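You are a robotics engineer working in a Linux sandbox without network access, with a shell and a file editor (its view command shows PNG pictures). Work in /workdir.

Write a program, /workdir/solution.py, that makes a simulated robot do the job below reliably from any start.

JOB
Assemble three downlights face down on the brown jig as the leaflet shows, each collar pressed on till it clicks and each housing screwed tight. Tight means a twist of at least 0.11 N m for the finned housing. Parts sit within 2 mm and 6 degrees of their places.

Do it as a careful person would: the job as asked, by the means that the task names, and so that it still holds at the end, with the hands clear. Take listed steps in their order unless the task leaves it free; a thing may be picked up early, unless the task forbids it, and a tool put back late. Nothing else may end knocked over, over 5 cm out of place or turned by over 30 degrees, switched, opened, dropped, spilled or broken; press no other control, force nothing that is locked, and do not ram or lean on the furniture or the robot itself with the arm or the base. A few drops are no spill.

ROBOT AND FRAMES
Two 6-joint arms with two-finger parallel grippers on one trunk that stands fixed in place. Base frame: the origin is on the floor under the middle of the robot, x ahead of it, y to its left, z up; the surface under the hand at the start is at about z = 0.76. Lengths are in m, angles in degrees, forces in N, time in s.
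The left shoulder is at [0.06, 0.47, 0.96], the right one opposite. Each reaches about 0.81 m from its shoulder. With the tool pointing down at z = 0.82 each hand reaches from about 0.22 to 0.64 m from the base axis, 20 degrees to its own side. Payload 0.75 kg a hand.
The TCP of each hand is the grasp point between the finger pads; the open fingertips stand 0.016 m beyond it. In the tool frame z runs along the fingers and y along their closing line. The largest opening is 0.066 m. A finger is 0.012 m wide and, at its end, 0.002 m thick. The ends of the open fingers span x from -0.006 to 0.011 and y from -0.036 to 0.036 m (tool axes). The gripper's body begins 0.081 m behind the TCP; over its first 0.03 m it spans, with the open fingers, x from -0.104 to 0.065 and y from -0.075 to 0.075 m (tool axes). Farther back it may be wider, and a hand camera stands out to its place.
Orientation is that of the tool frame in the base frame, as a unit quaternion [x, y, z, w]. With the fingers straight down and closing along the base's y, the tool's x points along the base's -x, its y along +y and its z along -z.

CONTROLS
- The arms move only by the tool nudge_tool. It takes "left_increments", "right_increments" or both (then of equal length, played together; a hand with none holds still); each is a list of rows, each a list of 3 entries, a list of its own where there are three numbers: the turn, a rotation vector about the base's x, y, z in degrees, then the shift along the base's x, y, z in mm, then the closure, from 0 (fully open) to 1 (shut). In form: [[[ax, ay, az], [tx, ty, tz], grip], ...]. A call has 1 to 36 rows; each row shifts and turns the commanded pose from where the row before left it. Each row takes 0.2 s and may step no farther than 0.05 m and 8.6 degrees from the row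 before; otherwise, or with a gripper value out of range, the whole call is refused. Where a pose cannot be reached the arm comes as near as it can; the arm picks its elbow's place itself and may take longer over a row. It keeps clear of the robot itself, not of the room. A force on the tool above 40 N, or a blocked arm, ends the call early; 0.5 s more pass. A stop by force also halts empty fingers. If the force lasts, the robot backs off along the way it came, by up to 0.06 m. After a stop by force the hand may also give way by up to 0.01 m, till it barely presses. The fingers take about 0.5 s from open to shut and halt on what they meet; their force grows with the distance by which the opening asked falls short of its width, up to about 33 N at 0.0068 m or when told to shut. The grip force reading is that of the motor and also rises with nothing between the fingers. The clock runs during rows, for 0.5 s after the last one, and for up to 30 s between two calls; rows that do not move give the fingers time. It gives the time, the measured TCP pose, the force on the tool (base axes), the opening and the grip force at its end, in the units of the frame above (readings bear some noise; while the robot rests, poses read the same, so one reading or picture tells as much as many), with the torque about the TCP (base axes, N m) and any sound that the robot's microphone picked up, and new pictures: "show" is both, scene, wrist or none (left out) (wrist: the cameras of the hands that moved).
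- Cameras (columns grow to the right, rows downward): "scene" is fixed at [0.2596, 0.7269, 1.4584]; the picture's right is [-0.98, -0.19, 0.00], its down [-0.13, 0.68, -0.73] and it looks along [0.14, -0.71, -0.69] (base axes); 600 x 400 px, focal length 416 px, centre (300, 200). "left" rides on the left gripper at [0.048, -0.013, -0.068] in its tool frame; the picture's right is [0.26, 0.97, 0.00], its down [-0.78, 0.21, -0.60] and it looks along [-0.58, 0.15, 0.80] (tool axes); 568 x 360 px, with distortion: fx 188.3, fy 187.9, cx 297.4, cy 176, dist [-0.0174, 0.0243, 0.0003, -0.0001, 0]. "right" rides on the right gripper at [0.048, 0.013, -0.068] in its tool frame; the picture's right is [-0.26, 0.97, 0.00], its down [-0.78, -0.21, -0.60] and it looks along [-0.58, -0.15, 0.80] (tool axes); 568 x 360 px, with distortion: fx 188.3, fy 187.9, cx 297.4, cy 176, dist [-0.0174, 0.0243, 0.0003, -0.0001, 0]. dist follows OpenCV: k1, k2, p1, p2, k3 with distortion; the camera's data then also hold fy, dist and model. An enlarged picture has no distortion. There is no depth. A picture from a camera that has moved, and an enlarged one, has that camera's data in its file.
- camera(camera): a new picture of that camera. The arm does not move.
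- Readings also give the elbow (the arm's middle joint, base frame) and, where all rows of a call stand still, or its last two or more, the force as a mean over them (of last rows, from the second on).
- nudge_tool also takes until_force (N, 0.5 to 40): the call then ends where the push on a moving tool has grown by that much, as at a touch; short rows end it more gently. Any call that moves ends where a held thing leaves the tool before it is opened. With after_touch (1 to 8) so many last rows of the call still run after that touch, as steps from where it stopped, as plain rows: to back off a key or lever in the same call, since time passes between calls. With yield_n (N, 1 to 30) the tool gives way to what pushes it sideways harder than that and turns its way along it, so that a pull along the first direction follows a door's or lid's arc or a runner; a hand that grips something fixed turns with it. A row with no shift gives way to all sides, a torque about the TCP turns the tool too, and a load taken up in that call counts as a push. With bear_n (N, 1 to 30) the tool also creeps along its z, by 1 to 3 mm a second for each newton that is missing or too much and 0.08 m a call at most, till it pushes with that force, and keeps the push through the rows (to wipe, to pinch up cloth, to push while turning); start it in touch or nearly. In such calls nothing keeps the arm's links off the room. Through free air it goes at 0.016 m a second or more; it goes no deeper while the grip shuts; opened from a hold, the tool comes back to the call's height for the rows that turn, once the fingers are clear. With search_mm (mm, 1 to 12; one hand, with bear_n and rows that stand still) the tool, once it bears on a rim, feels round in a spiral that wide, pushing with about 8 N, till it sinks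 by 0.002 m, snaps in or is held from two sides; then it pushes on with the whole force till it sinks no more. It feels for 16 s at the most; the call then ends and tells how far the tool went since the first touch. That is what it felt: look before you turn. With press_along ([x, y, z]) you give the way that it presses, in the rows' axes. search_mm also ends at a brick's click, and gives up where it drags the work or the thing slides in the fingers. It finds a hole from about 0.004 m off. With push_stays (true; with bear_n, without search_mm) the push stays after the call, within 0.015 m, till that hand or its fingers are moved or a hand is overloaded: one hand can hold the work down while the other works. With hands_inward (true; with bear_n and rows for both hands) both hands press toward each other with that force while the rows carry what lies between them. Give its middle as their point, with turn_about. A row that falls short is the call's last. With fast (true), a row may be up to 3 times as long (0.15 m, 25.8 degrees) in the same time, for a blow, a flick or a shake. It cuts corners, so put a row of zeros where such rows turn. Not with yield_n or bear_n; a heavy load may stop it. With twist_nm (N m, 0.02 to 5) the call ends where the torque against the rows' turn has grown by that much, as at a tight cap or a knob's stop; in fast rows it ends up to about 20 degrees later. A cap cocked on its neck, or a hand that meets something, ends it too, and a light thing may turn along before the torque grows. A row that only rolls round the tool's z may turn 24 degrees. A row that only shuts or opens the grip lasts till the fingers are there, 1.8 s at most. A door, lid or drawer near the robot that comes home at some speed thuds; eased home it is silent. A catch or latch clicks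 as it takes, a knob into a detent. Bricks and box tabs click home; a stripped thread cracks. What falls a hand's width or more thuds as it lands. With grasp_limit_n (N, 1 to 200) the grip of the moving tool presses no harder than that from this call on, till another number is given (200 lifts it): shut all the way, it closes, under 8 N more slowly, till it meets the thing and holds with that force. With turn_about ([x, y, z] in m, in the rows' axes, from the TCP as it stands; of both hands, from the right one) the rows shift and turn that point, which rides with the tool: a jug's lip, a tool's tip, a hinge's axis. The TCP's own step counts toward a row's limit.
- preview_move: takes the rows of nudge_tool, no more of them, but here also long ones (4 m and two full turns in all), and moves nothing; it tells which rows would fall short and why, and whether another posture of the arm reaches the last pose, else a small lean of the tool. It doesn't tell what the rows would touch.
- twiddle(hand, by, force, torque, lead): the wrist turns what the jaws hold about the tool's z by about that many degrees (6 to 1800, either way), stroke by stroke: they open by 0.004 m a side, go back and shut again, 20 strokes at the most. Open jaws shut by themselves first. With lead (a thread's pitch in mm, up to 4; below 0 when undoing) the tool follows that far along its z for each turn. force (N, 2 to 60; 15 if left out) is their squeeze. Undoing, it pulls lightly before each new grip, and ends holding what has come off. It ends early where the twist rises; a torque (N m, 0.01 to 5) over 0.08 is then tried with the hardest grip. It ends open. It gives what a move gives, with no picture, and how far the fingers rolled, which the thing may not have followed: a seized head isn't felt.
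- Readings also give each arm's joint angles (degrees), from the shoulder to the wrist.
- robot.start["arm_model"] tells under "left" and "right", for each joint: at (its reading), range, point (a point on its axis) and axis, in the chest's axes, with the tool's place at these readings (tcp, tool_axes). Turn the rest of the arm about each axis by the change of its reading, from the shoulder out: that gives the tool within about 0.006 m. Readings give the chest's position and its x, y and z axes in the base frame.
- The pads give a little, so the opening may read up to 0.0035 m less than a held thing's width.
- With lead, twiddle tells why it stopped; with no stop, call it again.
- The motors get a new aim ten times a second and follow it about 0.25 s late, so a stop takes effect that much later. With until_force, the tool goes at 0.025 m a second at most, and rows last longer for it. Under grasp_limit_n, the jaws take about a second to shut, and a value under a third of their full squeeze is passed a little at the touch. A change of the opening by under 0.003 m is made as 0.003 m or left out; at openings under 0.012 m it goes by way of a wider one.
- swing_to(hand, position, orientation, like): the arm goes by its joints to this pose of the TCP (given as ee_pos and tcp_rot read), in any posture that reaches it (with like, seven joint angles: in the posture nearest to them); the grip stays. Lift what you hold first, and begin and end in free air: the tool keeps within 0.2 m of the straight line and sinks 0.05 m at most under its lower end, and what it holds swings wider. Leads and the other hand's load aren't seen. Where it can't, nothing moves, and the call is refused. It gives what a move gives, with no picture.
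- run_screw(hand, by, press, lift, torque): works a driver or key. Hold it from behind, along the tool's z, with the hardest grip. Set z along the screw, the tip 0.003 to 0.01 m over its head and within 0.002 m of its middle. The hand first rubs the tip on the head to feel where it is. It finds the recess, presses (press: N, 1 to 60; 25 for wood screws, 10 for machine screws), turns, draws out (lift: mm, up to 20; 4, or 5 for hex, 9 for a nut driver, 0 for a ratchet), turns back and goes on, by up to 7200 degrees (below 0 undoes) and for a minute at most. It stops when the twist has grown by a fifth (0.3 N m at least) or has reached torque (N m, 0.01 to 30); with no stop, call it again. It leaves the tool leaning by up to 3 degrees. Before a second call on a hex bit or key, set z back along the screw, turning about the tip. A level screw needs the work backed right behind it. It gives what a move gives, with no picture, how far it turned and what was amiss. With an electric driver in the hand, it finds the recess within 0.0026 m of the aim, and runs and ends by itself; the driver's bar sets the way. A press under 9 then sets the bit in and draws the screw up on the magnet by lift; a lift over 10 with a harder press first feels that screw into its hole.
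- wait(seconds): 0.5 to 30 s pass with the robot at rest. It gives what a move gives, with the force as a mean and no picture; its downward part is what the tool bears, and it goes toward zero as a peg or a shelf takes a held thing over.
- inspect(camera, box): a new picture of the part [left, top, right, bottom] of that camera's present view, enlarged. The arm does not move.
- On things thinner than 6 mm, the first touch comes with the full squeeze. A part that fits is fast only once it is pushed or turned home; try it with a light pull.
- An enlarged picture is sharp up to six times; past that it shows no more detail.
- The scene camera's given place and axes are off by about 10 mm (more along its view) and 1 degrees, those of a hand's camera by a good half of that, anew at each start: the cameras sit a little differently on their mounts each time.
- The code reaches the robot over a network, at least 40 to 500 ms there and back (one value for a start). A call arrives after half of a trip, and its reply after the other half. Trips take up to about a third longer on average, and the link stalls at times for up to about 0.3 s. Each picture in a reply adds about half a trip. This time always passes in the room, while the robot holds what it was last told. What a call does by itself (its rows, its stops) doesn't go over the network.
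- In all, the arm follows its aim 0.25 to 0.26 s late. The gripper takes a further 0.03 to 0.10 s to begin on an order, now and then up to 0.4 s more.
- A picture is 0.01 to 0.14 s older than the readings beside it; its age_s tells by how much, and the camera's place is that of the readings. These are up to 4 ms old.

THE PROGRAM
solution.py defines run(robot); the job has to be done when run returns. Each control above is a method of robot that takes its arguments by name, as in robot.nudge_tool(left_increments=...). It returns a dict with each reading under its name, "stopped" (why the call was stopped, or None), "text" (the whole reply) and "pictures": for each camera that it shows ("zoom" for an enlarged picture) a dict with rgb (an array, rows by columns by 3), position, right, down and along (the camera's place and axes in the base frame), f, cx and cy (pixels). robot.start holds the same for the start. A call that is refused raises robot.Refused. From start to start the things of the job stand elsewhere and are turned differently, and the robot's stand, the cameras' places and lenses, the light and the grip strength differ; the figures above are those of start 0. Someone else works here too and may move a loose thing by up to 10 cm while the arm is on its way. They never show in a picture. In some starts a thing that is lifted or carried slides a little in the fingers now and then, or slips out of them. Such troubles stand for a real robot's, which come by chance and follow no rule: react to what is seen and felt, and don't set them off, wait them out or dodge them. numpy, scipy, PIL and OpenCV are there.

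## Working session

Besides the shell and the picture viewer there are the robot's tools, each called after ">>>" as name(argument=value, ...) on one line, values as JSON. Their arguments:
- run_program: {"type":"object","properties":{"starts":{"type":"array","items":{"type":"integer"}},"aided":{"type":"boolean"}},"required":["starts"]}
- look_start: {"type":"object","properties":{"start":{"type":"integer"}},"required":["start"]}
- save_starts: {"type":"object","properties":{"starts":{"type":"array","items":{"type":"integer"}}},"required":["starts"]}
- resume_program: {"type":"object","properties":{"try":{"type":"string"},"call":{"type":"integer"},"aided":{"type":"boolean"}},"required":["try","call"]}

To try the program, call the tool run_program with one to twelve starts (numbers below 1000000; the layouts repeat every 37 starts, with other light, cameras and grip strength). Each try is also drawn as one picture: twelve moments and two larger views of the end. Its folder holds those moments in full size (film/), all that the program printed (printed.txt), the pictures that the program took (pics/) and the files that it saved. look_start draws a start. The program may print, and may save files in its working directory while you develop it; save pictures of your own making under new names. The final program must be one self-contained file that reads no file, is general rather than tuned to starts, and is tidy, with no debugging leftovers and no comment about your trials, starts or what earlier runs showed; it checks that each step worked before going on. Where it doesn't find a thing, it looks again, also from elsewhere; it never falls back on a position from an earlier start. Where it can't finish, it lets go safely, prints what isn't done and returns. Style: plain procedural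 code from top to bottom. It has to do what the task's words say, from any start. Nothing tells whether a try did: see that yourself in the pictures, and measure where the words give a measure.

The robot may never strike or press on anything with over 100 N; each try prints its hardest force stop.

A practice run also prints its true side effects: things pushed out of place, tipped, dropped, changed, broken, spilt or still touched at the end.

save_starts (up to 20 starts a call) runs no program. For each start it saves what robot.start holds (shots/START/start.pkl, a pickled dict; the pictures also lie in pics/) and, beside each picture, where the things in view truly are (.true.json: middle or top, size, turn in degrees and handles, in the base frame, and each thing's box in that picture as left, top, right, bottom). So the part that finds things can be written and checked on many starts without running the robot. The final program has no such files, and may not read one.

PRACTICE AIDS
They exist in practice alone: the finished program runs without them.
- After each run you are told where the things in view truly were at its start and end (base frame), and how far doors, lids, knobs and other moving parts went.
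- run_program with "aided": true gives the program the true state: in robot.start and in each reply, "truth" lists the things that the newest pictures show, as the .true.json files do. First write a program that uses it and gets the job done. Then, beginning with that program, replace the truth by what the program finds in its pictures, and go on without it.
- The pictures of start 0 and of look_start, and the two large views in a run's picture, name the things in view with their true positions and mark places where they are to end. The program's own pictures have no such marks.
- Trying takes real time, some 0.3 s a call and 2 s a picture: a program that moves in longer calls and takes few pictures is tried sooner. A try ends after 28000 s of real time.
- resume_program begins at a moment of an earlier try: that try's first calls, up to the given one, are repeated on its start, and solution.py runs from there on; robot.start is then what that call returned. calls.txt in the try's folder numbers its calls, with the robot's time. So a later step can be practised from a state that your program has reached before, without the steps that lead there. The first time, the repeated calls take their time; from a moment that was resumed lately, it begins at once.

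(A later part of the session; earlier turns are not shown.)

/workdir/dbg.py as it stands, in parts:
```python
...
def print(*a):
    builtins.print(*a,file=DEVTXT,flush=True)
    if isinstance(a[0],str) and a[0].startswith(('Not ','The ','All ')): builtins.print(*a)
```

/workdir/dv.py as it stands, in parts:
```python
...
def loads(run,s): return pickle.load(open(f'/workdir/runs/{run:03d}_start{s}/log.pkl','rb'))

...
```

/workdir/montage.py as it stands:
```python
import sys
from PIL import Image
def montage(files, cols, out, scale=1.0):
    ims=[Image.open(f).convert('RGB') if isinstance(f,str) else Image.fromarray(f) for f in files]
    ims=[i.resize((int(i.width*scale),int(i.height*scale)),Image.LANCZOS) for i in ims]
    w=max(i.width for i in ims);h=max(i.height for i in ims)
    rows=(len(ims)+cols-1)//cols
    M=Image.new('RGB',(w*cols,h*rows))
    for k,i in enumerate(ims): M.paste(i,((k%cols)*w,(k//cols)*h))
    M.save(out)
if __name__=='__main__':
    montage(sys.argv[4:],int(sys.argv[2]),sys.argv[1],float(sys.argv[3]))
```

```bash
cd /workdir; cat src/f_survey.py src/g_plan.py
```

```text
# ---------------------------------------------------------------- finding the parts and the leaflet

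SURVEY_BOX = (117, 0, 477, 228)
# A kind's edges may also be found on the kinds before it, so those are told first. With the least score.
LEAST_SCORES = {'ring': 0.57, 'housing': 0.42, 'bowl': 0.74, 'collar': 0.68, 'led': 0.76, 'lens': 0.76}


def station_pose(world, station):
    return shifted(world['jig'], [0, station * PITCH * MM, 0])


def grounded(world, places):
    """The places at the height of the table or, where it lies under them, of the jig."""
    x, y, _ = (places - world['jig'][:3, 3]).T / MM
    on_jig = (x > JIG_NEAR) & (x < JIG_FAR) & (np.abs(y) < JIG_END)
    return np.c_[places[:, :2], TABLE + on_jig * JIG_TOP * MM]


def take_arm(robot, world, side):
    """The arm of this side, with the other one out of its way."""
    park(robot, world['arms'][-side])
    return world['arms'][side]


def viewpoint(arm, place, turn):
    """A pose high above the table from which the camera has this place in the middle of its picture."""
    heading = bearing(arm, place) / 2 + turn
    for lean in np.arange(0, 36, 5) * DEG:
        back = 0.27 * np.tan(lean + 0.2) - 0.05 - 0.06 * np.sin(lean)
        pose = pointing(place + about_z(heading) @ [-back, 0, 0.19], heading, lean)
        if np.isfinite(strain(arm, pose)):
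            break
    return pose


def look_over(robot, world, places, turn=0.0):
    """Views of these places on the table, each by the arm of its side."""
    views = []
    for x, y in places:
        arm = take_arm(robot, world, 1 if y > 0 else -1)
        if arm['opening'] < OPEN:
            set_fingers(robot, arm, OPEN)
        go_high(robot, arm, viewpoint(arm, np.array([np.clip(x, 0.26, 0.68), y, TABLE]), turn))
        views.append(look(robot, arm, SURVEY_BOX))
    return views


def table_grid(world, shift=0.0):
    """Places whose views cover the table, in a serpentine."""
    rows = world['jig'][1, 3] + (np.arange(-2.5, 3) + shift) * 0.18
    return [(x, y) for k, y in enumerate(rows) for x in (0.28, 0.41, 0.54, 0.67)[::1 if k % 2 else -1]]


def candidates(world, view, kind):
    """Scores and places of whatever in a view might be a part of this kind."""
    eye, shape = view['camera'][:3, 3], SHAPES[kind]
    tiles = grounded(world, eye + shift_grid(320, 320, 40))
    tiles = tiles[(np.abs(tiles[:, 0] - 0.49) < 0.31) & (np.linalg.norm(tiles - eye, axis=1) < 0.44)]
    busy = cv2.blur((np.linalg.norm(view['directions'], axis=2) > 0.7) * view['free'].astype(np.float32), (41, 41))
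    shifts, found = shift_grid(20, 20, 2), []
    for tile in tiles[sample(busy, project(view, tiles + shape['top'] * UP)[0]) > 0.03]:
        scores = match(view, shape, frame(tile), shifts)[0]
        if scores.max() > 0.75 * LEAST_SCORES[kind]:
            found.append((scores.max(), tile + shifts[scores.argmax()]))
    return found


def assess(views, kind, place):
    """How well the views bear out a part of this kind near a place: score, weight of the views, and place."""
    shape, shifts = SHAPES[kind], shift_grid(4, 4, 1)
    scores, weights, places = [0.0], [0.02], [place]
    for view in views:
        distance = np.linalg.norm(view['camera'][:3, 3] - place)
        top = project(view, place[None] + shape['top'] * UP)[0]
        if distance < 0.46 and sample(view['free'], top)[0]:
            agreement, seen = match(view, shape, frame(place), shifts)
            best = agreement.argmax()
            scores.append(agreement[best])
            weights.append(seen[best] ** 4 * (0.3 / distance) ** 3)
            places.append(place + shifts[best])
    return np.average(scores, 0, weights), sum(weights), np.average(places, 0, weights)


def ear_heading(views, place):
    """The heading of the ears of a ring that lies at this place."""
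    headings, ears, shifts = np.arange(0, 180, 4) * DEG, make_shape(EARS), shift_grid(3, 3, 1)
    total = np.zeros(len(headings))
    for view in views:
        if np.linalg.norm(view['camera'][:3, 3] - place) < 0.42 and sample(view['free'], project(view, place[None])[0])[0]:
            total += [np.prod(match(view, ears, frame(place, heading * UP), shifts), 0).max() for heading in headings]
    return headings[total.argmax()]


def is_vacant(world, kind, place):
    """Whether a part of this kind could lie here, given the stations and the parts that are known."""
    taken = [(station_pose(world, k), 0.03) for k in (-1, 0, 1)]
    taken += [(part['pose'], SHAPES[part['kind']]['radius']) for part in world['parts'] if part['pose'] is not None]
    return all(np.linalg.norm(pose[:2, 3] - place[:2]) > radius + SHAPES[kind]['radius'] - 0.008
               for pose, radius in taken)


def find_parts(world, views):
    """Forgets the loose parts that the views show to be gone, and finds places for the missing ones."""
    for part in world['parts']:
        if part['pose'] is not None and part['station'] is None:
            score, weight, _ = assess(views, part['kind'], part['pose'][:3, 3])
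            if weight > 0.6 and score < LEAST_SCORES[part['kind']] - 0.15:
                part['pose'] = None
    for kind, least in LEAST_SCORES.items():
        missing = [part for part in world['parts'] if part['kind'] == kind and part['pose'] is None]
        if not missing:
            continue
        places = []
        for _, place in sorted((one for view in views for one in candidates(world, view, kind)), key=lambda c: -c[0]):
            if is_vacant(world, kind, place) and all(np.linalg.norm(place - other) > 0.005 for other in places):
                places.append(place)
        for score, _, place in sorted((assess(views, kind, place) for place in places), key=lambda a: -a[0]):
            if missing and score > least and is_vacant(world, kind, place):
                missing.pop()['pose'] = frame(place, UP * (ear_heading(views, place) if kind == 'ring' else 0))
                print('found', kind, round(score, 2), place)  #dev


def find_leaflet(world, views):
    """The pose of the middle of the leaflet's foot."""
    shifts, best = shift_grid(60, 260, 3), (-1, None)
    views = [view for view in views if view['camera'][0, 3] > 0.3]
    for yaw in np.arange(-6, 7, 2) * DEG:
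        guess = frame(world['jig'][:3, 3] + [0.16, 0.1, 0], yaw * UP)
        agreement, seen = np.stack([match(view, LEAFLET_SHAPE, guess, shifts) for view in views], 1)
        scores = (agreement * (0.2 + 0.8 * seen)).sum(0) / (seen.sum(0) + 0.5)
        if scores.max() > best[0]:
            best = scores.max(), shifted(guess, shifts[scores.argmax()])
    print('leaflet', round(best[0], 2), best[1][:3, 3] - world['jig'][:3, 3])  #dev
    return best[1]


def seat_pose(world, kind, station):
    """Where a part belongs at a station, with a ring's ears along the jig."""
    return station_pose(world, station) @ frame(PARTS[kind]['seat'] * MM * UP, np.pi / 2 * UP)


def stacked(world, station):
    """The shapes and poses of the parts at a station, by their kinds."""
    return {part['kind']: (SHAPES[part['kind']], part['pose']) for part in world['parts'] if part['station'] == station}


def search(robot, world, part):
    """Looks for a missing part around where it was last seen, then over the whole table from other sides."""
    x, y = part['last seen'][:2]
    nearby = [(x, y), (x + 0.09, y + 0.08), (x - 0.09, y + 0.08), (x - 0.09, y - 0.08), (x + 0.09, y - 0.08)]
    for places, turn in ((nearby, 0), (table_grid(world, 0.3), 20), (table_grid(world, -0.3), -20)):
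        find_parts(world, look_over(robot, world, places, turn * DEG))
        for station in (-1, 0, 1):
            seat = seat_pose(world, part['kind'], station)
            if (part['pose'] is None and part['guesses'] < 2 and part['kind'] not in stacked(world, station)
                    and np.linalg.norm(seat[:2, 3] - (x, y)) < 0.04):
                part['pose'], part['guesses'] = seat, part['guesses'] + 1
        if part['pose'] is not None:
            return True
    return False


# ---------------------------------------------------------------- keeping clear and choosing grips

HEADINGS = np.arange(-180, 180, 10) * DEG
LEANS = np.array([0, 8, 15, 21, 27, 32, 36, 40, 43, 46, 50, 54]) * DEG
HARD, BLOCKED = 14, 100  # costs of a grip that is better avoided, and of one that touches something
PAD_EDGE = 7.8 * MM


def box_points(xs, ys, zs):
    return np.stack(np.meshgrid(xs, ys, zs), -1).reshape(-1, 3) * MM


BODY = np.vstack([box_points(np.linspace(-107, 68, 7), np.linspace(-78, 78, 7), [-78]),
                  box_points([27, 48], np.linspace(-38, 38, 5), [-58]),
                  box_points([62], np.linspace(-38, 38, 5), [-68]),
                  box_points([-107, 68], [-78, 0, 78], [-125]), box_points([-55, 55], [-55, 55], [-170, -220])])


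def finger_points(opening):
    """Points along the edges of both fingers, in the tool frame."""
    shares = np.array([0, 0.08, 0.17, 0.28, 0.4, 0.55, 0.75, 1, 1.3])[:, None, None]
    corners = [finger_corners(opening, side) for side in (-1, 1)]
    return np.vstack([(block[:4] + shares * (block[4:] - block[:4])).reshape(-1, 3) for block in corners])


def posts(world, apart_from=None):
    """Upright cylinders (x, y, top, radius) for the parts, pins and bosses, without those around a given axis."""
    pins = [(x, y, PIN_TOP, 3.5) for x, y in PINS] + [(0, 0, BOSS[1], BOSS[0] + 1)]
    things = [(station_pose(world, k), pins) for k in (-1, 0, 1)]
    for part in world['parts']:
        if part['pose'] is not None:
            shape = SHAPES[part['kind']]
            things.append((part['pose'], [(0, 0, 3, 35.5), (0, 0, 13, 24.7), (-38.5, 0, 11, 6.5), (38.5, 0, 11, 6.5)]
                           if part['kind'] == 'ring' else [(0, 0, shape['top'] / MM, shape['radius'] / MM)]))
    rows = np.vstack([np.c_[apply(pose, np.array(own)[:, :3] * MM), np.array(own)[:, 3] * MM] for pose, own in things])
    return rows if apart_from is None else rows[np.linalg.norm(rows[:, :2] - apart_from[:2], axis=1) > 0.005]


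def gaps(world, cylinders, points):
    """The least distance of the points from each of the cylinders, from the jig's board and from the leaflet."""
    aside = np.linalg.norm(points[:, None, :2] - cylinders[:, :2], axis=2) - cylinders[:, 3]
    x, y, z = (points - world['jig'][:3, 3]).T / MM
    board = np.max([JIG_NEAR - x, x - JIG_FAR, np.abs(y) - JIG_END, z - JIG_TOP], 0).min() * MM
    x, y, z = apply(inverse(world['leaflet']), points).T / MM
    sheet = np.max([z * np.cos(LEAFLET_SLOPE) - x * np.sin(LEAFLET_SLOPE), np.abs(y) - LEAFLET_HALF, z - LEAFLET_TOP], 0)
    return np.r_[np.maximum(aside, points[:, 2:] - cylinders[:, 2]).min(0), board, (sheet.min() - 4) * MM]


def grip_opening(kind):
    return min(OPEN, (PARTS[kind]['width'] + 11) * MM)


def grip_pose(kind, place, heading, lean):
    """The tool pose that holds a part of this kind standing at place."""
    axes, pad = leaning(heading, lean), (3 + 6 * np.sin(lean)) * MM
    height = PARTS[kind]['hold'] * MM + (PAD_EDGE - pad) * np.sin(lean)
    return frame(place + height * UP - axes @ [pad, 0, FINGERTIP], axes)


def grip_costs(world, arm, kind, place, care=1.0):
    """For each heading and lean, how awkward it is to hold a part at this place; infinite beyond reach.

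    The more care the work there takes, the more a lean counts.
    """
    costs = np.full((len(HEADINGS), len(LEANS)), np.inf)
    cylinders = posts(world, apart_from=place)
    cylinders = cylinders[np.linalg.norm(cylinders[:, :2] - place[:2], axis=1) < 0.22]
    hand = np.vstack([BODY, finger_points(grip_opening(kind))])
    for (row, column), _ in np.ndenumerate(costs):
        turn, lean = wrap(HEADINGS[row] - bearing(arm, place)), LEANS[column]
        if abs(turn) > 88 * DEG:
            continue
        pose = grip_pose(kind, place, HEADINGS[row], lean)
        cost = strain(arm, pose)
        if np.isfinite(cost):
            points = apply(pose, hand)
            room = np.r_[gaps(world, cylinders, points), points[:len(BODY), 2].min() - TABLE] / MM
            crowding = (np.clip(9 - room, 0, 12) / 3) ** 2 + HARD * (room < 1) + BLOCKED * (room < -1.5)
            costs[row, column] = cost + crowding.sum() + care * (lean / (18 * DEG)) ** 2 + (turn / (70 * DEG)) ** 2
    return costs


def best_carry(arm, taking, leaving, turn=None):
    """The cheapest way for an arm to take and leave a part at one lean, given both places' grip costs.

    A ring has to be turned by a given angle on the way, give or take half a turn.
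    """
    total = taking[:, None] + leaving[None]
    if turn is not None:
        total = total + np.where(np.abs(wrap(HEADINGS[None] - HEADINGS[:, None] - turn, np.pi)) < 5.1 * DEG, 0, np.inf)[..., None]
    first, last, column = np.unravel_index(total.argmin(), total.shape)
    return {'cost': total.min(), 'arm': arm, 'heading': HEADINGS[first], 'end heading': HEADINGS[last],
            'lean': LEANS[column]}


def resting_places(world, kind, origin):
    """Some roomy places on the near half of the table for a part that is taken from origin."""
    near = world['jig'][0, 3] - 0.21
    places = np.array([(x, y, TABLE) for x in np.arange(near, 0.47, 0.015) for y in np.arange(-0.2, 0.21, 0.015)])
    cylinders = posts(world, apart_from=origin)
    cylinders[:, 2] = np.inf
    room = np.array([gaps(world, cylinders, place[None]).min() for place in places])
    merit = np.minimum(room, 0.09) - 0.15 * np.abs(places[:, 1]) - 0.15 * places[:, 0]
    chosen = []
    for k in np.argsort(-merit):
        if (room[k] > SHAPES[kind]['radius'] + 0.016 and len(chosen) < 7
                and all(np.linalg.norm(places[k] - other) > 0.05 for other in chosen + [origin])):
            chosen.append(places[k])
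    return chosen


def plan_carry(world, part, station=None):
    """The next carry for a part: to a station, or to a place on the table from where it can go on.

    Without a station it is only to be set aside.
    """
    kind, arms = part['kind'], list(world['arms'].values())
    taking = [grip_costs(world, arm, kind, part['pose'][:3, 3]) for arm in arms]
    carries, detour = [{'cost': np.inf}], 4 + 2 * part['carries']
    if station is not None:
        seat = seat_pose(world, kind, station)
        seating = [grip_costs(world, arm, kind, seat[:3, 3], care=2) for arm in arms]
        turn = heading_of(seat) - heading_of(part['pose']) if kind == 'ring' else None
        carries = [{**best_carry(*way, turn), 'place': None} for way in zip(arms, taking, seating)]
        if min(carry['cost'] for carry in carries) < np.min(taking) + np.min(seating) + detour:
            return min(carries, key=lambda carry: carry['cost'])
    for place in resting_places(world, kind, part['pose'][:3, 3]):
        resting = [grip_costs(world, arm, kind, place, care=0.5) for arm in arms]
        onward = 0 if station is None else min(best_carry(*way)['cost'] for way in zip(arms, resting, seating))
        for arm, take, leave in zip(arms, taking, resting):
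            carry = best_carry(arm, take, leave)
            carries.append({**carry, 'cost': carry['cost'] + onward + detour, 'place': place})
    return min(carries, key=lambda carry: carry['cost'])


def loose_parts(world):
    return [part for part in world['parts'] if part['station'] is None and part['pose'] is not None]


def awkwardness(world, part):
    """The cost of the best grip on a part where it lies."""
    return min(grip_costs(world, arm, part['kind'], part['pose'][:3, 3]).min() for arm in world['arms'].values())


def worst_neighbour(world, part):
    """The loose part, if there is one, that makes it hard to grip this one."""
    worst, best = None, awkwardness(world, part) - 4
    for other in loose_parts(world) if best + 4 > HARD else []:
        if other is not part and np.linalg.norm(other['pose'][:3, 3] - part['pose'][:3, 3]) < 0.2:
            cost = awkwardness({**world, 'parts': [one for one in world['parts'] if one is not other]}, part)
            if cost < best and awkwardness(world, other) < BLOCKED:
                worst, best = other, cost
    return worst


def travel(robot, world, arm, goal):
    """Lifts the hand and what it holds just clear of the things on its way, crosses over, and lowers it to goal."""
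    here, cylinders = tool_pose(arm), posts(world)
    hand = np.vstack([BODY, finger_points(max(arm['opening'], arm['width']))])
    if arm['load']:
        reach = 46 if arm['load']['kind'] == 'ring' else SHAPES[arm['load']['kind']]['radius'] / MM
        rim = np.vstack([circle(reach, 0, count=16)[0], circle(reach / 2, 0, count=6)[0]])
        hand = np.vstack([hand, apply(arm['held'], rim)])
    for level in TABLE + np.arange(0.025 if arm['load'] else 0.095, 0.24, 0.01):
        ends = [within_reach(arm, shifted(pose, max(0.0, level - pose[2, 3]) * UP)) for pose in (here, goal)]
        way = [apply(pose, hand) for pose in ramp(arm, *ends, 0.015)]
        if all(min(gaps(world, cylinders, points).min(), points[:, 2].min() - TABLE) > 0.012 for points in way):
            break
    reply = move(robot, arm, *ends, pace=0.03 if arm['load'] else 0.045)
    return reply if reply['stopped'] or ends[1][2, 3] < goal[2, 3] + 0.002 else move(robot, arm, goal, pace=0.015)
```

```bash
cd /workdir; cat src/h_handle.py src/i_run.py
```

```text
# ---------------------------------------------------------------- taking parts and setting them down

LYING = np.array([3 * MM, 3 * MM, 1.5 * MM, 0.6 * DEG, 0.6 * DEG, 4 * DEG])
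FIXED = np.array([1.8 * MM, 1.8 * MM, 1.5 * MM, 0.5 * DEG, 0.5 * DEG, 2 * DEG])
HELD = np.array([1.5 * MM, 1.5 * MM, 1.5 * MM, 2 * DEG, 2 * DEG, 3 * DEG])
LOOSE = np.array([5 * MM, 5 * MM, 5 * MM, 10 * DEG, 10 * DEG, 10 * DEG])


def outline(kind, pose, margin):
    """Points around a part, this many mm clear of it."""
    radius = max(SHAPES[kind]['radius'], np.abs(SHAPES[kind]['points'][:, :2]).max()) / MM + margin
    return apply(pose, np.vstack([circle(radius, z, count=12)[0] for z in (0, SHAPES[kind]['top'] / MM)]))


def attitudes(kind, pose, most):
    """The pose tipped about its grip in all directions by up to so much, and a housing also turned by part of a fin."""
    grip = frame(PARTS[kind]['hold'] * MM * UP) if kind in PARTS else np.eye(4)
    tilts = [tilt for tilt in shift_grid(most / DEG, most / DEG, 8) / MM * DEG if np.linalg.norm(tilt) <= most]
    spins = np.arange(-11.25, 11, 2.25 if len(tilts) == 1 else 5.625) * DEG if kind == 'housing' else [0]
    return [pose @ grip @ frame(turn=tilt) @ frame(turn=spin * UP) @ inverse(grip) for tilt in tilts for spin in spins]


def locate(view, kind, guess, slack, others=()):
    """Searches a view for a part in the neighbourhood of a guess, and fits its pose."""
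    shape, camera, reach = SHAPES[kind], view['camera'], 3 * slack[0] / MM
    pixel = np.linalg.norm(guess[:3, 3] - camera[:3, 3]) / view['f'] / MM
    blur = max(1.4, reach / pixel / 22)
    rough = {**view, 'directions': edge_directions(smooth(view['rgb'], blur), 0.14 / blur)}
    layers = np.array([shift_grid(reach, reach, 1.4 * blur * pixel) + [0, 0, depth * reach * MM]
                       for depth in (-0.6, -0.3, 0, 0.3, 0.6)]) @ camera[:3, :3].T
    doubt, starts = 0.01 * ((layers / slack[:3]) ** 2).sum(2), []
    for pose in attitudes(kind, guess, 2.5 * slack[3]):
        scores = match(rough, shape, pose, layers.reshape(-1, 3), others)[0].reshape(doubt.shape) - doubt
        starts += [(row.max(), pose, shifts[row.argmax()]) for row, shifts in zip(scores, layers)]
    fits = [refine(view, shape, pose, slack, (3 * blur, 2 * blur, 4, 2.5, 1.5), others, shifted(pose, shift))
            for _, pose, shift in sorted(starts, key=lambda start: -start[0])[:6]]
    fit = max(fits, key=lambda fit: fit['share'] - 0.01 * np.sum(((fit['pose'] - guess)[:3, 3] / slack[:3]) ** 2))
    LOG.append(('locate', TAG[0], kind, view, guess, slack, [p for _, p in others], fit))  #dev
    print('    ', TAG[0], 'LOOSE' * (slack is LOOSE), kind, round(fit['share'], 2), difference(fit['pose'], guess) / np.repeat([MM, DEG], 3))  #dev
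    return fit


def sight(view, kind, guess, slack):
    """The pose of a part in a view, or None; one that isn't plainly where it should be is sought more widely."""
    fit = locate(view, kind, guess, slack)
    if fit['share'] < PARTS[kind]['plain']:
        wide = locate(view, kind, guess, LOOSE)
        fit = wide if wide['share'] > fit['share'] + 0.06 else fit
    return fit['pose'] if fit['share'] > PARTS[kind]['plain'] - 0.22 else None


def lose(part):
    part['last seen'], part['pose'] = part['pose'][:3, 3], None


def rise_clear(robot, arm, part):
    """Lifts the open fingers from around a part till they are well above it."""
    height = SHAPES[part['kind']]['top'] + (14 - PARTS[part['kind']]['hold']) * MM
    move(robot, arm, within_reach(arm, shifted(tool_pose(arm), height * UP)), pace=0.012)


def let_go(robot, arm):
    """Takes the push off what is held, opens the fingers and lifts them clear."""
    part = arm['load']
    relax(robot, arm)
    part['pose'], arm['load'] = levelled(tool_pose(arm) @ arm['held']), None
    set_fingers(robot, arm, grip_opening(part['kind']) - 2 * MM)
    rise_clear(robot, arm, part)


def is_gripped(arm, kind):
    return abs(arm['width'] / MM - PARTS[kind]['width']) < 3


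def fetch(robot, world, part, carry):
    """Looks closely at a part and grips it, if it still is where the carry was planned from; tells whether it did."""
    arm, kind, planned = carry['arm'], part['kind'], part['pose']
    hold = PARTS[kind]['hold'] * MM * UP

    def above(height):
        place = apply(part['pose'], hold) - hold + height * UP
        return grip_pose(kind, place, carry['heading'], carry['lean'])

    over = SHAPES[kind]['top'] - hold[2]
    arm['opening'] = grip_opening(kind)
    travel(robot, world, arm, above(over + 0.025))
    for last in (False, True):
        TAG[0] = 'fetch'  #dev
        pose = sight(look_at(robot, arm, outline(kind, part['pose'], 12)), kind, part['pose'], LYING)
        if pose is None:
            lose(part)
            return False
        part['pose'], change = pose, difference(pose, planned)
        if np.linalg.norm(change[:2]) > 0.007 or (kind == 'ring' and abs(change[5]) > 7 * DEG):
            return False
        if not last:
            move(robot, arm, within_reach(arm, above(over + 0.006)), pace=0.006)
    descend(robot, arm, above(0))
    set_fingers(robot, arm, (PARTS[kind]['width'] - 10) * MM)
    print('   width', arm['width'], difference(tool_pose(arm), above(0)) / np.repeat([MM, DEG], 3))  #dev
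    arm['load'], arm['held'] = part, inverse(tool_pose(arm)) @ part['pose']
    gripped = is_gripped(arm, kind)
    if gripped:
        arm['held'] = shifted(arm['held'], [0, -apply(arm['held'], hold)[1], 0])
    else:
        let_go(robot, arm)
    lose(part)
    return gripped


def still_held(arm):
    """Whether the part is still in the fingers; if it isn't, it is marked as missing around the hand."""
    part = arm['load']
    if part and not is_gripped(arm, part['kind']):
        part['last seen'], part['guesses'], arm['load'] = tool_pose(arm)[:3, 3], 0, None
        print('The part is LOST', part['kind'], arm['width'], part['last seen'], CLOCK())  #dev
    return arm['load'] is not None


def sight_held(robot, arm, also=np.zeros((0, 3))):
    """Looks how the part sits in the fingers, and returns the view, which also holds the given points."""
    kind, guess = arm['load']['kind'], tool_pose(arm) @ arm['held']
    view = look_at(robot, arm, np.vstack([outline(kind, guess, 6), also]))
    TAG[0] = 'held'  #dev
    pose = sight(view, kind, guess, HELD)
    if pose is not None:
        arm['held'] = inverse(view['tool']) @ pose
    return view


def facing(arm, place, heading):
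    """The pose of the held part that stands level at place while the tool has this heading."""
    closing = inverse(arm['held'])[:2, 1]
    return frame(place, (heading + np.pi / 2 - np.arctan2(closing[1], closing[0])) * UP)


def holding(arm, pose, height=0.0):
    """The tool pose that holds the part this high above a pose."""
    return shifted(pose @ inverse(arm['held']), height * UP)


def set_down(robot, world, carry):
    """Puts the held part on the table."""
    arm, part = carry['arm'], carry['arm']['load']

    def above(height):
        return holding(arm, facing(arm, carry['place'], carry['end heading']), height)

    travel(robot, world, arm, above(0.014))
    if still_held(arm):
        sight_held(robot, arm)
        move(robot, arm, above(0.006), above(-0.002), pace=0.003)
    if still_held(arm) and (tool_pose(arm) @ arm['held'])[2, 3] > TABLE + 0.002:
        move(robot, arm, above(-0.006), pace=0.002)
    if still_held(arm):
        print('   set down', (tool_pose(arm) @ arm['held'])[:3, 3] / MM - carry['place'] / MM)  #dev
        let_go(robot, arm)
        part['pose'][2, 3] = TABLE


def put_away(robot, world, arm):
    """Puts the held part on the roomy place that suits its present grip best."""
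    kind = arm['load']['kind']
    column = np.abs(LEANS - np.arccos(np.clip(-arm['held'][2, 2], -1, 1))).argmin()
    places = resting_places(world, kind, tool_pose(arm)[:3, 3])
    costs = np.array([grip_costs(world, arm, kind, place)[:, column] for place in places])
    place, row = np.unravel_index(costs.argmin(), costs.shape)
    set_down(robot, world, {'arm': arm, 'place': places[place], 'end heading': HEADINGS[row]})


def find_seat(world, view, kind, station, pose):
    """Where a view puts the seat of a part that now has this pose, going by the jig or by the ring on it."""
    others = {**stacked(world, station), kind: (SHAPES[kind], pose)}
    base, nominal = ('jig', station_pose(world, station)) if kind == 'ring' else ('ring', others.pop('ring')[1])
    TAG[0] = 'base'  #dev
    fit = locate(view, base, nominal, FIXED, list(others.values()))
    return shifted(seat_pose(world, kind, station), (fit['pose'] - nominal)[:3, 3] * (fit['share'] > 0.35))


def sight_seat(robot, world, arm, station, heading):
    """Looks at the held part and at the station; returns the seated pose for a tool of about this heading."""
    kind = arm['load']['kind']
    view = sight_held(robot, arm, outline('ring', seat_pose(world, 'ring', station), 3))
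    return turned_for(arm, find_seat(world, view, kind, station, view['tool'] @ arm['held']), heading)


def turned_for(arm, seat, heading):
    """A seat, turned as far as the held part allows to suit a tool of this heading."""
    free = facing(arm, seat[:3, 3], heading)
    if arm['load']['kind'] != 'ring':
        return free
    return free @ frame(turn=wrap(heading_of(seat) - heading_of(free), np.pi) * UP)


def standing_off(kind, pose, seat):
    """How high the highest point of a part's foot stands above its seat."""
    return pose[2, 3] - seat[2, 3] + SHAPES[kind]['radius'] * np.linalg.norm(pose[:2, 2])


def insert(robot, world, carry, station):
    """Brings the held part onto its seat at a station; tells whether it got there."""
    arm, heading = carry['arm'], carry['end heading']
    kind = arm['load']['kind']
    free, correction = PARTS[kind]['free'] * MM, np.zeros(3)
    seat = turned_for(arm, seat_pose(world, kind, station), heading)
    travel(robot, world, arm, holding(arm, seat, 0.05 if kind == 'housing' else free + 0.016))
    if still_held(arm):
        move(robot, arm, holding(arm, sight_seat(robot, world, arm, station, heading), free + 0.005), pace=0.005)
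    for _ in range(5):
        if not still_held(arm):
            break
        goal = shifted(sight_seat(robot, world, arm, station, heading), correction)
        print('   aim', (tool_pose(arm) @ arm['held'] - goal)[:3, 3] / MM)  #dev
        move(robot, arm, holding(arm, goal, free), holding(arm, goal, -0.002), pace=0.002)
        if not still_held(arm):
            break
        seat = sight_seat(robot, world, arm, station, heading)
        pose = tool_pose(arm) @ arm['held']
        miss = (seat - pose)[:3, 3]
        print('   down', -miss / MM, 'off', round(standing_off(kind, pose, seat) / MM, 1), TRUTH(seat))  #dev
        if standing_off(kind, pose, seat) < 1.8 * MM:
            return True
        correction += 0.5 * np.clip(miss, -3 * MM, 3 * MM) * [1, 1, np.linalg.norm(miss[:2]) < MM]
        move(robot, arm, shifted(tool_pose(arm), max(free + 0.006 + miss[2], 0.005) * UP), pace=0.005)
    return False


def sight_placed(robot, world, arm, part, station):
    """Looks at a part that stands free at a station; returns its pose, or None, and its seat as the view has it."""
    kind = part['kind']
    ring = outline('ring', seat_pose(world, 'ring', station), 3)
    view = look_at(robot, arm, np.vstack([outline(kind, part['pose'], 8), ring]))
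    seat = find_seat(world, view, kind, station, part['pose'])
    TAG[0] = 'after'  #dev
    pose = sight(view, kind, shifted(part['pose'], (seat - seat_pose(world, kind, station))[:3, 3]), HELD)
    if pose is not None: print('   after', (pose - seat)[:3, 3] / MM, 'off', round(standing_off(kind, pose, seat) / MM, 1), TRUTH(seat))  #dev
    return pose, seat


def is_seated(robot, world, arm, part, station):
    """Looks whether a part that was let go at a station sits on its seat, and notes where it is."""
    kind = part['kind']
    part['pose'] = frame(seat_pose(world, kind, station)[:3, 3], part['pose'][:3, :3])
    pose, seat = sight_placed(robot, world, arm, part, station)
    if pose is None:
        lose(part)
        return False
    part['pose'] = pose
    return np.linalg.norm((pose - seat)[:2, 3]) < 2 * MM and standing_off(kind, pose, seat) < 1.6 * MM


def press_home(robot, world, part):
    """Presses a collar down with a fingertip on either side of its nub; tells whether it clicked."""
    place = part['pose'][:3, 3]
    costs = {side: grip_costs(world, arm, 'led', place + COLLAR_SHOULDER * UP) for side, arm in world['arms'].items()}
    side = min(costs, key=lambda side: costs[side].min())
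    row, column = np.unravel_index(costs[side].argmin(), costs[side].shape)
    arm, axes = take_arm(robot, world, side), leaning(HEADINGS[row], LEANS[column])
    touch = axes @ [PAD_EDGE if column else 0.003, 0, FINGERTIP]
    for force in (20, 24, 28):
        travel(robot, world, arm, frame(place + (COLLAR_SHOULDER + 0.025) * UP - touch, axes))
        set_fingers(robot, arm, grip_opening('collar'))
        view = look_at(robot, arm, np.vstack([outline('collar', part['pose'], 5), outline('ring', seat_pose(world, 'ring', part['station']), 3)]))
        top = find_seat(world, view, 'collar', part['station'], part['pose'])[:3, 3] + COLLAR_SHOULDER * UP
        arm['opening'] = 0.023
        move(robot, arm, frame(top + 0.008 * UP - touch, axes), pace=0.005)
        move(robot, arm, frame(top - 0.002 * UP - touch, axes), pace=0.003)
        print('   touch', (tool_pose(arm)[:3, 3] + touch - top) / MM, arm['name'], LEANS[column] / DEG)  #dev
        reply = drive(robot, arm, [arm['aim']] * 10, bear_n=force, press_along=[0, 0, -1])
        print('   press', force, (tool_pose(arm)[:3, 3] + touch - top) / MM, reply[arm['name'] + '_contact_force'])  #dev
        move(robot, arm, shifted(tool_pose(arm), 0.022 * UP), pace=0.008)
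        if 'snap' in reply['text'] or 'click' in reply['text']:
            return True
    return False


def plan_strokes(world, part):
    """The arm, lean and headings from first to last that turn a housing farthest without strain."""
    best = {'merit': -np.inf}
    for arm in world['arms'].values():
        costs = grip_costs(world, arm, 'housing', part['pose'][:3, 3])
        for column, lean in enumerate(LEANS):
            for first in range(len(HEADINGS)):
                for count in range(3, 13):
                    merit = 14 * np.log(count) - costs[first - np.arange(count + 1), column].max()
                    if merit > best['merit']:
                        best = {'merit': merit, 'arm': arm, 'lean': lean, 'first': HEADINGS[first], 'stroke': count * 10 * DEG}
    return best


def screw_tight(robot, world, part):
    """Turns a housing clockwise, stroke by stroke, till it is tight; tells whether it is."""
    plan = plan_strokes(world, part)
    print('   strokes', plan['arm']['name'], plan['lean'] / DEG, plan['first'] / DEG, plan['stroke'] / DEG)  #dev
    arm = take_arm(robot, world, plan['arm']['side'])
    place, total, stops = part['pose'][:3, 3].copy(), 0.0, 0

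    def arc(start, end, step):
        shares = np.linspace(0, 1, 2 + int(abs(end - start) / step))[1:]
        return [grip_pose('housing', place, start + (end - start) * share, plan['lean']) for share in shares]

    arm['opening'] = OPEN
    travel(robot, world, arm, shifted(grip_pose('housing', place, plan['first'], plan['lean']), 0.035 * UP))
    place = locate(look_at(robot, arm, outline('housing', part['pose'], 8)), 'housing', part['pose'], LYING)['pose'][:3, 3]
    top = place[2]
    move(robot, arm, grip_pose('housing', place, plan['first'], plan['lean']), pace=0.008)
    while stops < 2 and total < 1800 * DEG:
        set_fingers(robot, arm, 0.04)
        before = tool_pose(arm)
        reply = follow(robot, arm, arc(plan['first'], plan['first'] - plan['stroke'], 5 * DEG), twist_nm=0.2)
        turn = -difference(tool_pose(arm), before)[5]
        print('   stroke', round(turn / DEG), round(total / DEG), arm['width'], reply[arm['name'] + '_ft_torque'], reply[arm['name'] + '_contact_force'], TRUTH(part['pose']))  #dev
        total, stops = total + turn, stops + 1 if reply['stopped'] else 0
        place[2] = top - min(SCREW_TRAVEL, total / (2 * np.pi) * 1.5 * MM)
        relax(robot, arm)
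        set_fingers(robot, arm, OPEN)
        follow(robot, arm, arc(plan['first'] - turn, plan['first'], 7 * DEG))
    rise_clear(robot, arm, part)
    part['pose'] = levelled(frame(place, part['pose'][:3, :3]))
    pose, seat = sight_placed(robot, world, arm, part, part['station'])
    print('   tight', stops, round(total / DEG))  #dev
    return stops == 2 and pose is not None and pose[2, 3] < seat[2, 3] - SCREW_TRAVEL + 1.5 * MM


# ---------------------------------------------------------------- the job

FASTENINGS = {'collar': press_home, 'housing': screw_tight}


def take(robot, world, part, carry):
    """Fetches a part for a carry that has been planned; tells whether it is in the fingers."""
    print(part['kind'], part['pose'][:3, 3], carry['arm']['name'], round(carry['cost'], 1), np.round([carry['heading'] / DEG, carry['end heading'] / DEG, carry['lean'] / DEG]), carry['place'], CLOCK())  #dev
    take_arm(robot, world, carry['arm']['side'])
    held = fetch(robot, world, part, carry)
    part['carries'] += held
    return held


def set_aside(robot, world, part):
    """Moves a loose part to a roomy place."""
    for _ in range(3):
        if part['pose'] is None and not search(robot, world, part):
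            return
        carry = plan_carry(world, part)
        if carry['cost'] >= BLOCKED:
            return
        if take(robot, world, part, carry):
            return set_down(robot, world, carry)


def clear_the_way(robot, world, kind):
    """Before a step, moves the parts that it would shut in, and those that are in the way of its own."""
    built = [{'kind': kind, 'pose': seat_pose(world, kind, station), 'station': station} for station in (-1, 0, 1)]
    later = {**world, 'parts': world['parts'] + built}
    for part in loose_parts(world):
        if part['pose'] is None or awkwardness(later, part) < HARD:
            continue
        for _ in range(2):
            neighbour = part['pose'] is not None and worst_neighbour(world, part)
            if neighbour:
                set_aside(robot, world, neighbour)
        if part['pose'] is not None and awkwardness(later, part) > max(HARD, awkwardness(world, part) + 3):
            set_aside(robot, world, part)


def fit_one(robot, world, kind, stations):
    """Fits one part of a kind at one of these stations; returns that station, or None if it didn't work out."""
    loose = [part for part in world['parts'] if part['kind'] == kind and part['station'] is None]
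    for _ in range(14):
        if all(part['pose'] is None for part in loose) and not search(robot, world, loose[0]):
            return None
        plans = [(plan_carry(world, part, station), part, station)
                 for part in loose if part['pose'] is not None for station in stations]
        carry, part, station = min(plans, key=lambda plan: plan[0]['cost'])
        if carry['cost'] >= BLOCKED:
            print('The plan is blocked', kind, carry['cost'])  #dev
            return None
        arm, loose = carry['arm'], [part]
        if not take(robot, world, part, carry):
            continue
        if carry['place'] is not None:
            set_down(robot, world, carry)
            continue
        if not insert(robot, world, carry, station):
            if still_held(arm):
                put_away(robot, world, arm)
            continue
        let_go(robot, arm)
        stations = [station]
        if not is_seated(robot, world, arm, part, station):
            continue
        part['station'], part['pose'] = station, frame(seat_pose(world, kind, station)[:3, 3], levelled(part['pose'])[:3, :3])
        if kind not in FASTENINGS or FASTENINGS[kind](robot, world, part):
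            return station
        print('The fastening failed', kind)  #dev
        part['station'] = None
    return None


def assemble(robot, world):
    arms = world['arms']
    for arm in arms.values():
        relax(robot, arm)
    for side in (1, -1):
        world['jig'] = calibrate(robot, take_arm(robot, world, side), world['jig'])
        if world['jig'] is None:
            return
    views = look_over(robot, world, table_grid(world))
    LOG.append(('survey', views, world['jig'], {k: dict(a) for k, a in arms.items()}))  #dev
    world['leaflet'] = find_leaflet(world, views)
    find_parts(world, views)
    for part in world['parts']:
        if part['pose'] is None and not search(robot, world, part):
            break
    for kind in PARTS:
        clear_the_way(robot, world, kind)
        stations = [0, 1, -1]
        while stations:
            station = fit_one(robot, world, kind, stations[:1] if kind == 'housing' else stations)
            if station is None:
                return
            stations.remove(station)


def report(world):
    for kind in PARTS:
        missing = sum(part['kind'] == kind and part['station'] is None for part in world['parts'])
        if missing:
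            print(f'Not done: {missing} of 3 of the kind "{kind}" not fitted.')
    if all(part['station'] is not None for part in world['parts']):
        print('All three downlights are assembled.')


def run(robot):
    robot = Spy(robot)  #dev
    middle = np.array([0.45, 0.0, TABLE])
    world = {'arms': {1: new_arm(robot.start, 'left'), -1: new_arm(robot.start, 'right')}, 'jig': None,
             'parts': [{'kind': kind, 'pose': None, 'last seen': middle, 'station': None, 'carries': 0, 'guesses': 0}
                       for kind in PARTS for _ in range(3)]}
    WORLD.append(world)  #dev
    try:
        assemble(robot, world)
    except robot.Refused as refusal:
        print('The robot refused a call:', refusal)
    finally:  #dev
        save()  #dev
    for arm in sorted(world['arms'].values(), key=lambda arm: arm['parked']):
        if still_held(arm):
            put_away(robot, world, arm)
        park(robot, arm)
    report(world)
```

```bash
cd /workdir; cat dbg.py; cat st.py; cat lv.py | head -60; ls runs | tail -12; ls runs/035_start0; ls v | tail -30
```

```text
import pickle,time
LOG=[]; TAG=['']; WORLD=[]; LAST={}
np.set_printoptions(precision=2,suppress=True,linewidth=200)
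def slim(x,memo):
    if isinstance(x,dict):
        if id(x) not in memo:
            memo[id(x)]={}; memo[id(x)].update({k:slim(v,memo) for k,v in x.items() if k not in('image','directions','solid')})
        return memo[id(x)]
    if isinstance(x,(list,tuple)): return [slim(v,memo) for v in x]
    return x
def save(): pickle.dump(slim(LOG+[('world',WORLD[0])],{}),open('log.pkl','wb'))
class Spy:
    def __init__(s,r): s.r=r; s.start=r.start; s.Refused=r.Refused; LAST['robot']=r; LAST['n']=0
    def __getattr__(s,n):
        def f(**k):
            r=getattr(s.r,n)(**k); LAST['n']+=1
            if 'clock' in r: LAST['clock']=r['clock']
            if n=='inspect' and 'truth' in r: LOG.append(('truth',r['truth']))
            if 'truth' in r: LAST['truth']=r['truth']
            for l in r.get('text','').split('\n'):
                if l.startswith('heard'): print('   HEARD',l)
            return r
        return f
def CLOCK(): return f"t={LAST.get('clock')} call={LAST['n']} cpu={time.process_time():.0f}"
def TRUTH(pose):
    if 'truth' not in LAST: return ''
    T=LAST['truth']; T=T['things'] if isinstance(T,dict) else T
    b=np.mean([a['base'] for a in WORLD[0]['arms'].values()],0); p=pose[:3,3]-b
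    return ' '.join(f"{t['name'].split()[-1][:3]}({t['centre'][0]*1e3:.0f},{t['centre'][1]*1e3:.0f},{t['foot_top_z'][0]*1e3-760:.0f}-{t['foot_top_z'][1]*1e3-760:.0f},t{t['tilt']}"+(f",y{t['yaw']:.0f})" if t['name'][0] in 'tf' else ')') for t in sorted(T,key=lambda t:t['centre'][2]) if np.hypot(t['centre'][0]-p[0],t['centre'][1]-p[1])<0.03)
DEVTXT=open('dev.txt','w'); import builtins
def print(*a):
    builtins.print(*a,file=DEVTXT,flush=True)
    if isinstance(a[0],str) and a[0].startswith(('Not ','The ','All ')): builtins.print(*a)
"""st.py run: compact digest of dev.txt"""
import re,glob,sys,numpy as np
def vec(s): return np.array([float(x) for x in s.split()])
for f in sorted(glob.glob(f'runs/{int(sys.argv[1]):03d}_*/dev.txt')):
    out=[]; odd=[]; found=[]
    for l in open(f):
        m=re.match(r'(ring|bowl|lens|collar|led|housing) \[.*?\] (\w+) (\S+) \[(.*?)\] (\S+)',l)
        if m: out.append(f" {m[1][:3]}:{m[2][0]}{vec(m[4])[2]:.0f}"+('' if m[5]=='None' else '>')); last=l
        elif l.startswith('found'): found.append(float(l.split()[2]))
        elif l.startswith('   down'): out[-1]+='d'
        elif l.startswith('   miss'): out[-1]+='m'
        elif 'LOOSE' in l: out[-1]+='L'
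        elif l.startswith('   press'): out[-1]+='p'
        elif l.startswith('   tight'): out[-1]+='T'+l.split()[2]
        elif l.startswith('   after'):
            o=float(re.search(r'off (\S+)',l)[1])
            if o>1.0: out[-1]+=f'[{o}]'
        elif l.startswith('The') or 'REFUSED' in l or 'Not' in l: out[-1:]=[(out[-1] if out else '')+' !'+l.strip()[:40]+'!']
        elif 'STOPPED' in l and 'torque' not in l and 'twist' not in l and 'left the tool' not in l: out[-1:]=[(out[-1] if out else '')+' S:'+l.strip()[8:70]]
        elif 'HEARD' in l and not re.search('snap|click',l): out[-1]+=' H:'+l.strip()[12:50]
    print(f.split('/')[1],f'found {len(found)}',''.join(out),last.split()[-1])
"""view logged fits: lv.py run start kind tag[,tag] [first] [n]"""
from dv import *
def entries(run,s):
    L=loads(run,s); out=[]; T=None
    for e in L:
        if e[0]=='truth': T=e[1]
        if e[0]=='locate': out.append(dict(tag=e[1],kind=e[2],view=e[3],guess=e[4],slack=e[5],others=e[6],fit=e[7],truth=T,run=run,s=s))
    return out
def show(E,cols=4,scale=0.75,overlay=True,out='v/a.png',pose=lambda e:e['fit']['pose']):
    ims=[]
    for e in E:
        v=e['view']; P=pose(e)
        pts=visible_edges(v,SHAPES[e['kind']],P)[0] if overlay else np.zeros((0,3))
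        im=draw(v,[(apply(P,pts),(255,0,0))] if len(pts) else [],1)
        im=np.ascontiguousarray(im[::-1,::-1])
        cv2.putText(im,f"{e['tag']} {e['kind']} {e['fit']['share']:.2f}",(5,20),0,0.6,(255,255,0),2); ims.append(im)
    montage(ims,cols,out,scale)
if __name__=='__main__':
    a=sys.argv
    E=[e for e in entries(int(a[1]),int(a[2])) if e['kind']==a[3] and e['tag'] in a[4].split(',')]
    print(len(E)); f=int(a[5]) if len(a)>5 else 0; n=int(a[6]) if len(a)>6 else 12; st=int(a[7]) if len(a)>7 else 1
    show(E[f::st][:n],3,1.0)
032_start11
032_start13
032_start8
033_start8
034_start10
034_start13
034_start3
034_start7
035_start0
035_start17
035_start5
035_start6
calls.txt
dev.txt
film
film.png
log.pkl
pics
printed.txt
solution.py
a.png
b.png
s1.png
```

View /workdir/start0/pics/000_scene.png

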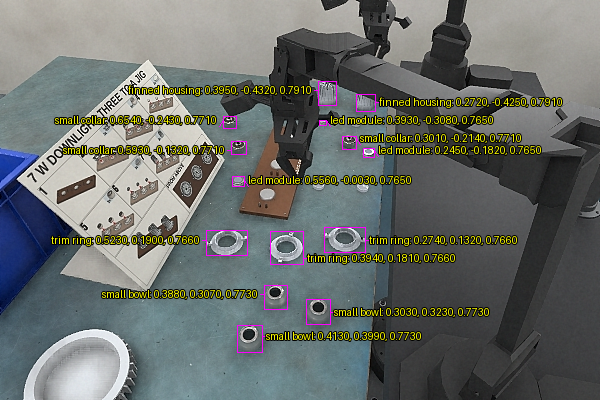

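```bash
cd /workdir; cat dv.py; ls pics | head -30; ls runs | head -40; ls runs/001_start0/pics 2>/dev/null | head -20
```

```text
"""dev helpers: loads the src pieces into one namespace"""
import glob,pickle,json,sys,os
exec(''.join(open(f).read() for f in sorted(glob.glob('/workdir/src/*.py'))))
from montage import montage
np.set_printoptions(precision=3,suppress=True,linewidth=200)
def truth(s):
    seen={}
    for f in glob.glob(f'/workdir/shots/{s%37}/pics/*.true.json'):
        for t in json.load(open(f))['things']: seen[(t['name'],tuple(t['centre']))]=t
    return list(seen.values())
exec(open('/workdir/cal15.py').read().split('def qof')[0]); CELL=0.2e-3
SH={'left':np.array([0.06,0.47,0.96]),'right':np.array([0.06,-0.47,0.96])}
def nominal(h):
    s=1 if h=='right' else -1
    R=np.array([[-0.25624*s,0.96661,0],[-0.77551,-0.20571*s,-0.59689],[-0.577,-0.15279*s,0.80233]]).T
    return frame([0.0475,0.0126*s,-0.06885 if s>0 else -0.06735],Rotation.from_matrix(R).as_matrix())
def oldview(shot,mask=True):
    tag,h,p,cmd,r=shot; c=CAL[h]
    C=frame(p['position'],Rotation.from_matrix(np.array([p['right'],p['down'],p['along']]).T).as_matrix()); M=nominal(h)
    q=backward(SH[h],C@inverse(M)); T=shifted(forward(SH[h],q+c[:6])[0],c[12:])
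    M=frame(M[:3,3]+c[6:9],cv2.Rodrigues(c[9:12])[0]@M[:3,:3])
    free=np.zeros(p['rgb'].shape[:2],'u1'); free[3:-3,3:-3]=1
    im=smooth(p['rgb'],0.8)
    return dict(rgb=p['rgb'],f=p['f'],centre=np.array([p['cx'],p['cy']]),camera=T@M,tool=T,mount=M,free=free,image=im,directions=edge_directions(smooth(p['rgb'],1.5),0.12),width=r[h+'_width'],tag=tag,hand=h)
def draw(view,items,scale=2):
    im=cv2.resize(view['rgb'],None,fx=scale,fy=scale,interpolation=cv2.INTER_CUBIC)
    for P,col in items:
        for u,v in project(view,P)[0]:
            if abs(u)<2000 and abs(v)<2000: cv2.circle(im,(int((u+.5)*scale*16-8),int((v+.5)*scale*16-8)),14,col,-1,cv2.LINE_AA,4)
    return im
def maskfingers(v):
    for side in (-1,1):
        px=project(v,apply(v['tool']@frame([0,0.0013,0]),finger_corners(v['width'],side)))[0]
        hull=cv2.convexHull(np.clip(px,-2e4,2e4).astype(np.int32)); cv2.fillConvexPoly(v['free'],hull,0); cv2.polylines(v['free'],[hull],True,0,int(v['f']*0.02))
    return v
LOG=[]
def fat(v):
    v['image']=smooth(v['rgb'],0.8); v['directions']=edge_directions(smooth(v['rgb'],1.4),0.1); return v
def load(run): return pickle.load(open(glob.glob(f'/workdir/runs/{run:03d}_*')[0]+'/log.pkl','rb'))
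def loads(run,s): return pickle.load(open(f'/workdir/runs/{run:03d}_start{s}/log.pkl','rb'))

TAG=['']; CLOCK=lambda:''; TRUTH=lambda p:''
002_start15
003_start15
004_start15
005_start15
006_start15
007_start15
008_start15
009_start15
010_start15
011_start15
012_start15
013_start15
014_start15
015_start15
016_start15
017_start15
018_start15
019_start15
020_start15
021_start15
022_start15
023_start15
024_start0
024_start1
024_start2
024_start3
024_start4
024_start5
024_start6
024_start7
025_start10
025_start11
025_start8
025_start9
026_start13
026_start14
026_start16
026_start19
026_start4
026_start8
```

```bash
cd /workdir; ls runs/002_start15/pics | head -20; ls pics | wc -l; ls start0/pics; python3 - <<'E'
from dv import *
L=loads(35,0)
sv=[e for e in L if e[0]=='survey'][0]
V=sv[1]
ims=[np.ascontiguousarray(v['rgb'][::-1,::-1]) for v in V if v['camera'][0,3]>0.42]
print(len(ims),ims[0].shape)
montage(ims[:9],3,'v/a.png',1.0)
E
```

```text
000_left.json
000_left.png
000_right.json
000_right.png
000_scene.json
000_scene.png
001_zoom.json
001_zoom.png
002_zoom.json
002_zoom.png
003_zoom.json
003_zoom.png
004_zoom.json
004_zoom.png
005_zoom.json
005_zoom.png
006_zoom.json
006_zoom.png
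007_zoom.json
007_zoom.png
0
000_left.json
000_left.png
000_right.json
000_right.png
000_scene.json
000_scene.png
11 (357, 568, 3)
```

```bash
cd /workdir; python3 - <<'E'
from dv import *
ims=[cv2.imread(f)[:,:,::-1].copy() for f in sorted(glob.glob('runs/002_start15/pics/*zoom.png'))[:12]]
ims=[cv2.resize(i,(568,360)) for i in ims]
montage(ims,4,'v/b.png',0.7)
E
```

```text
(no output)
```

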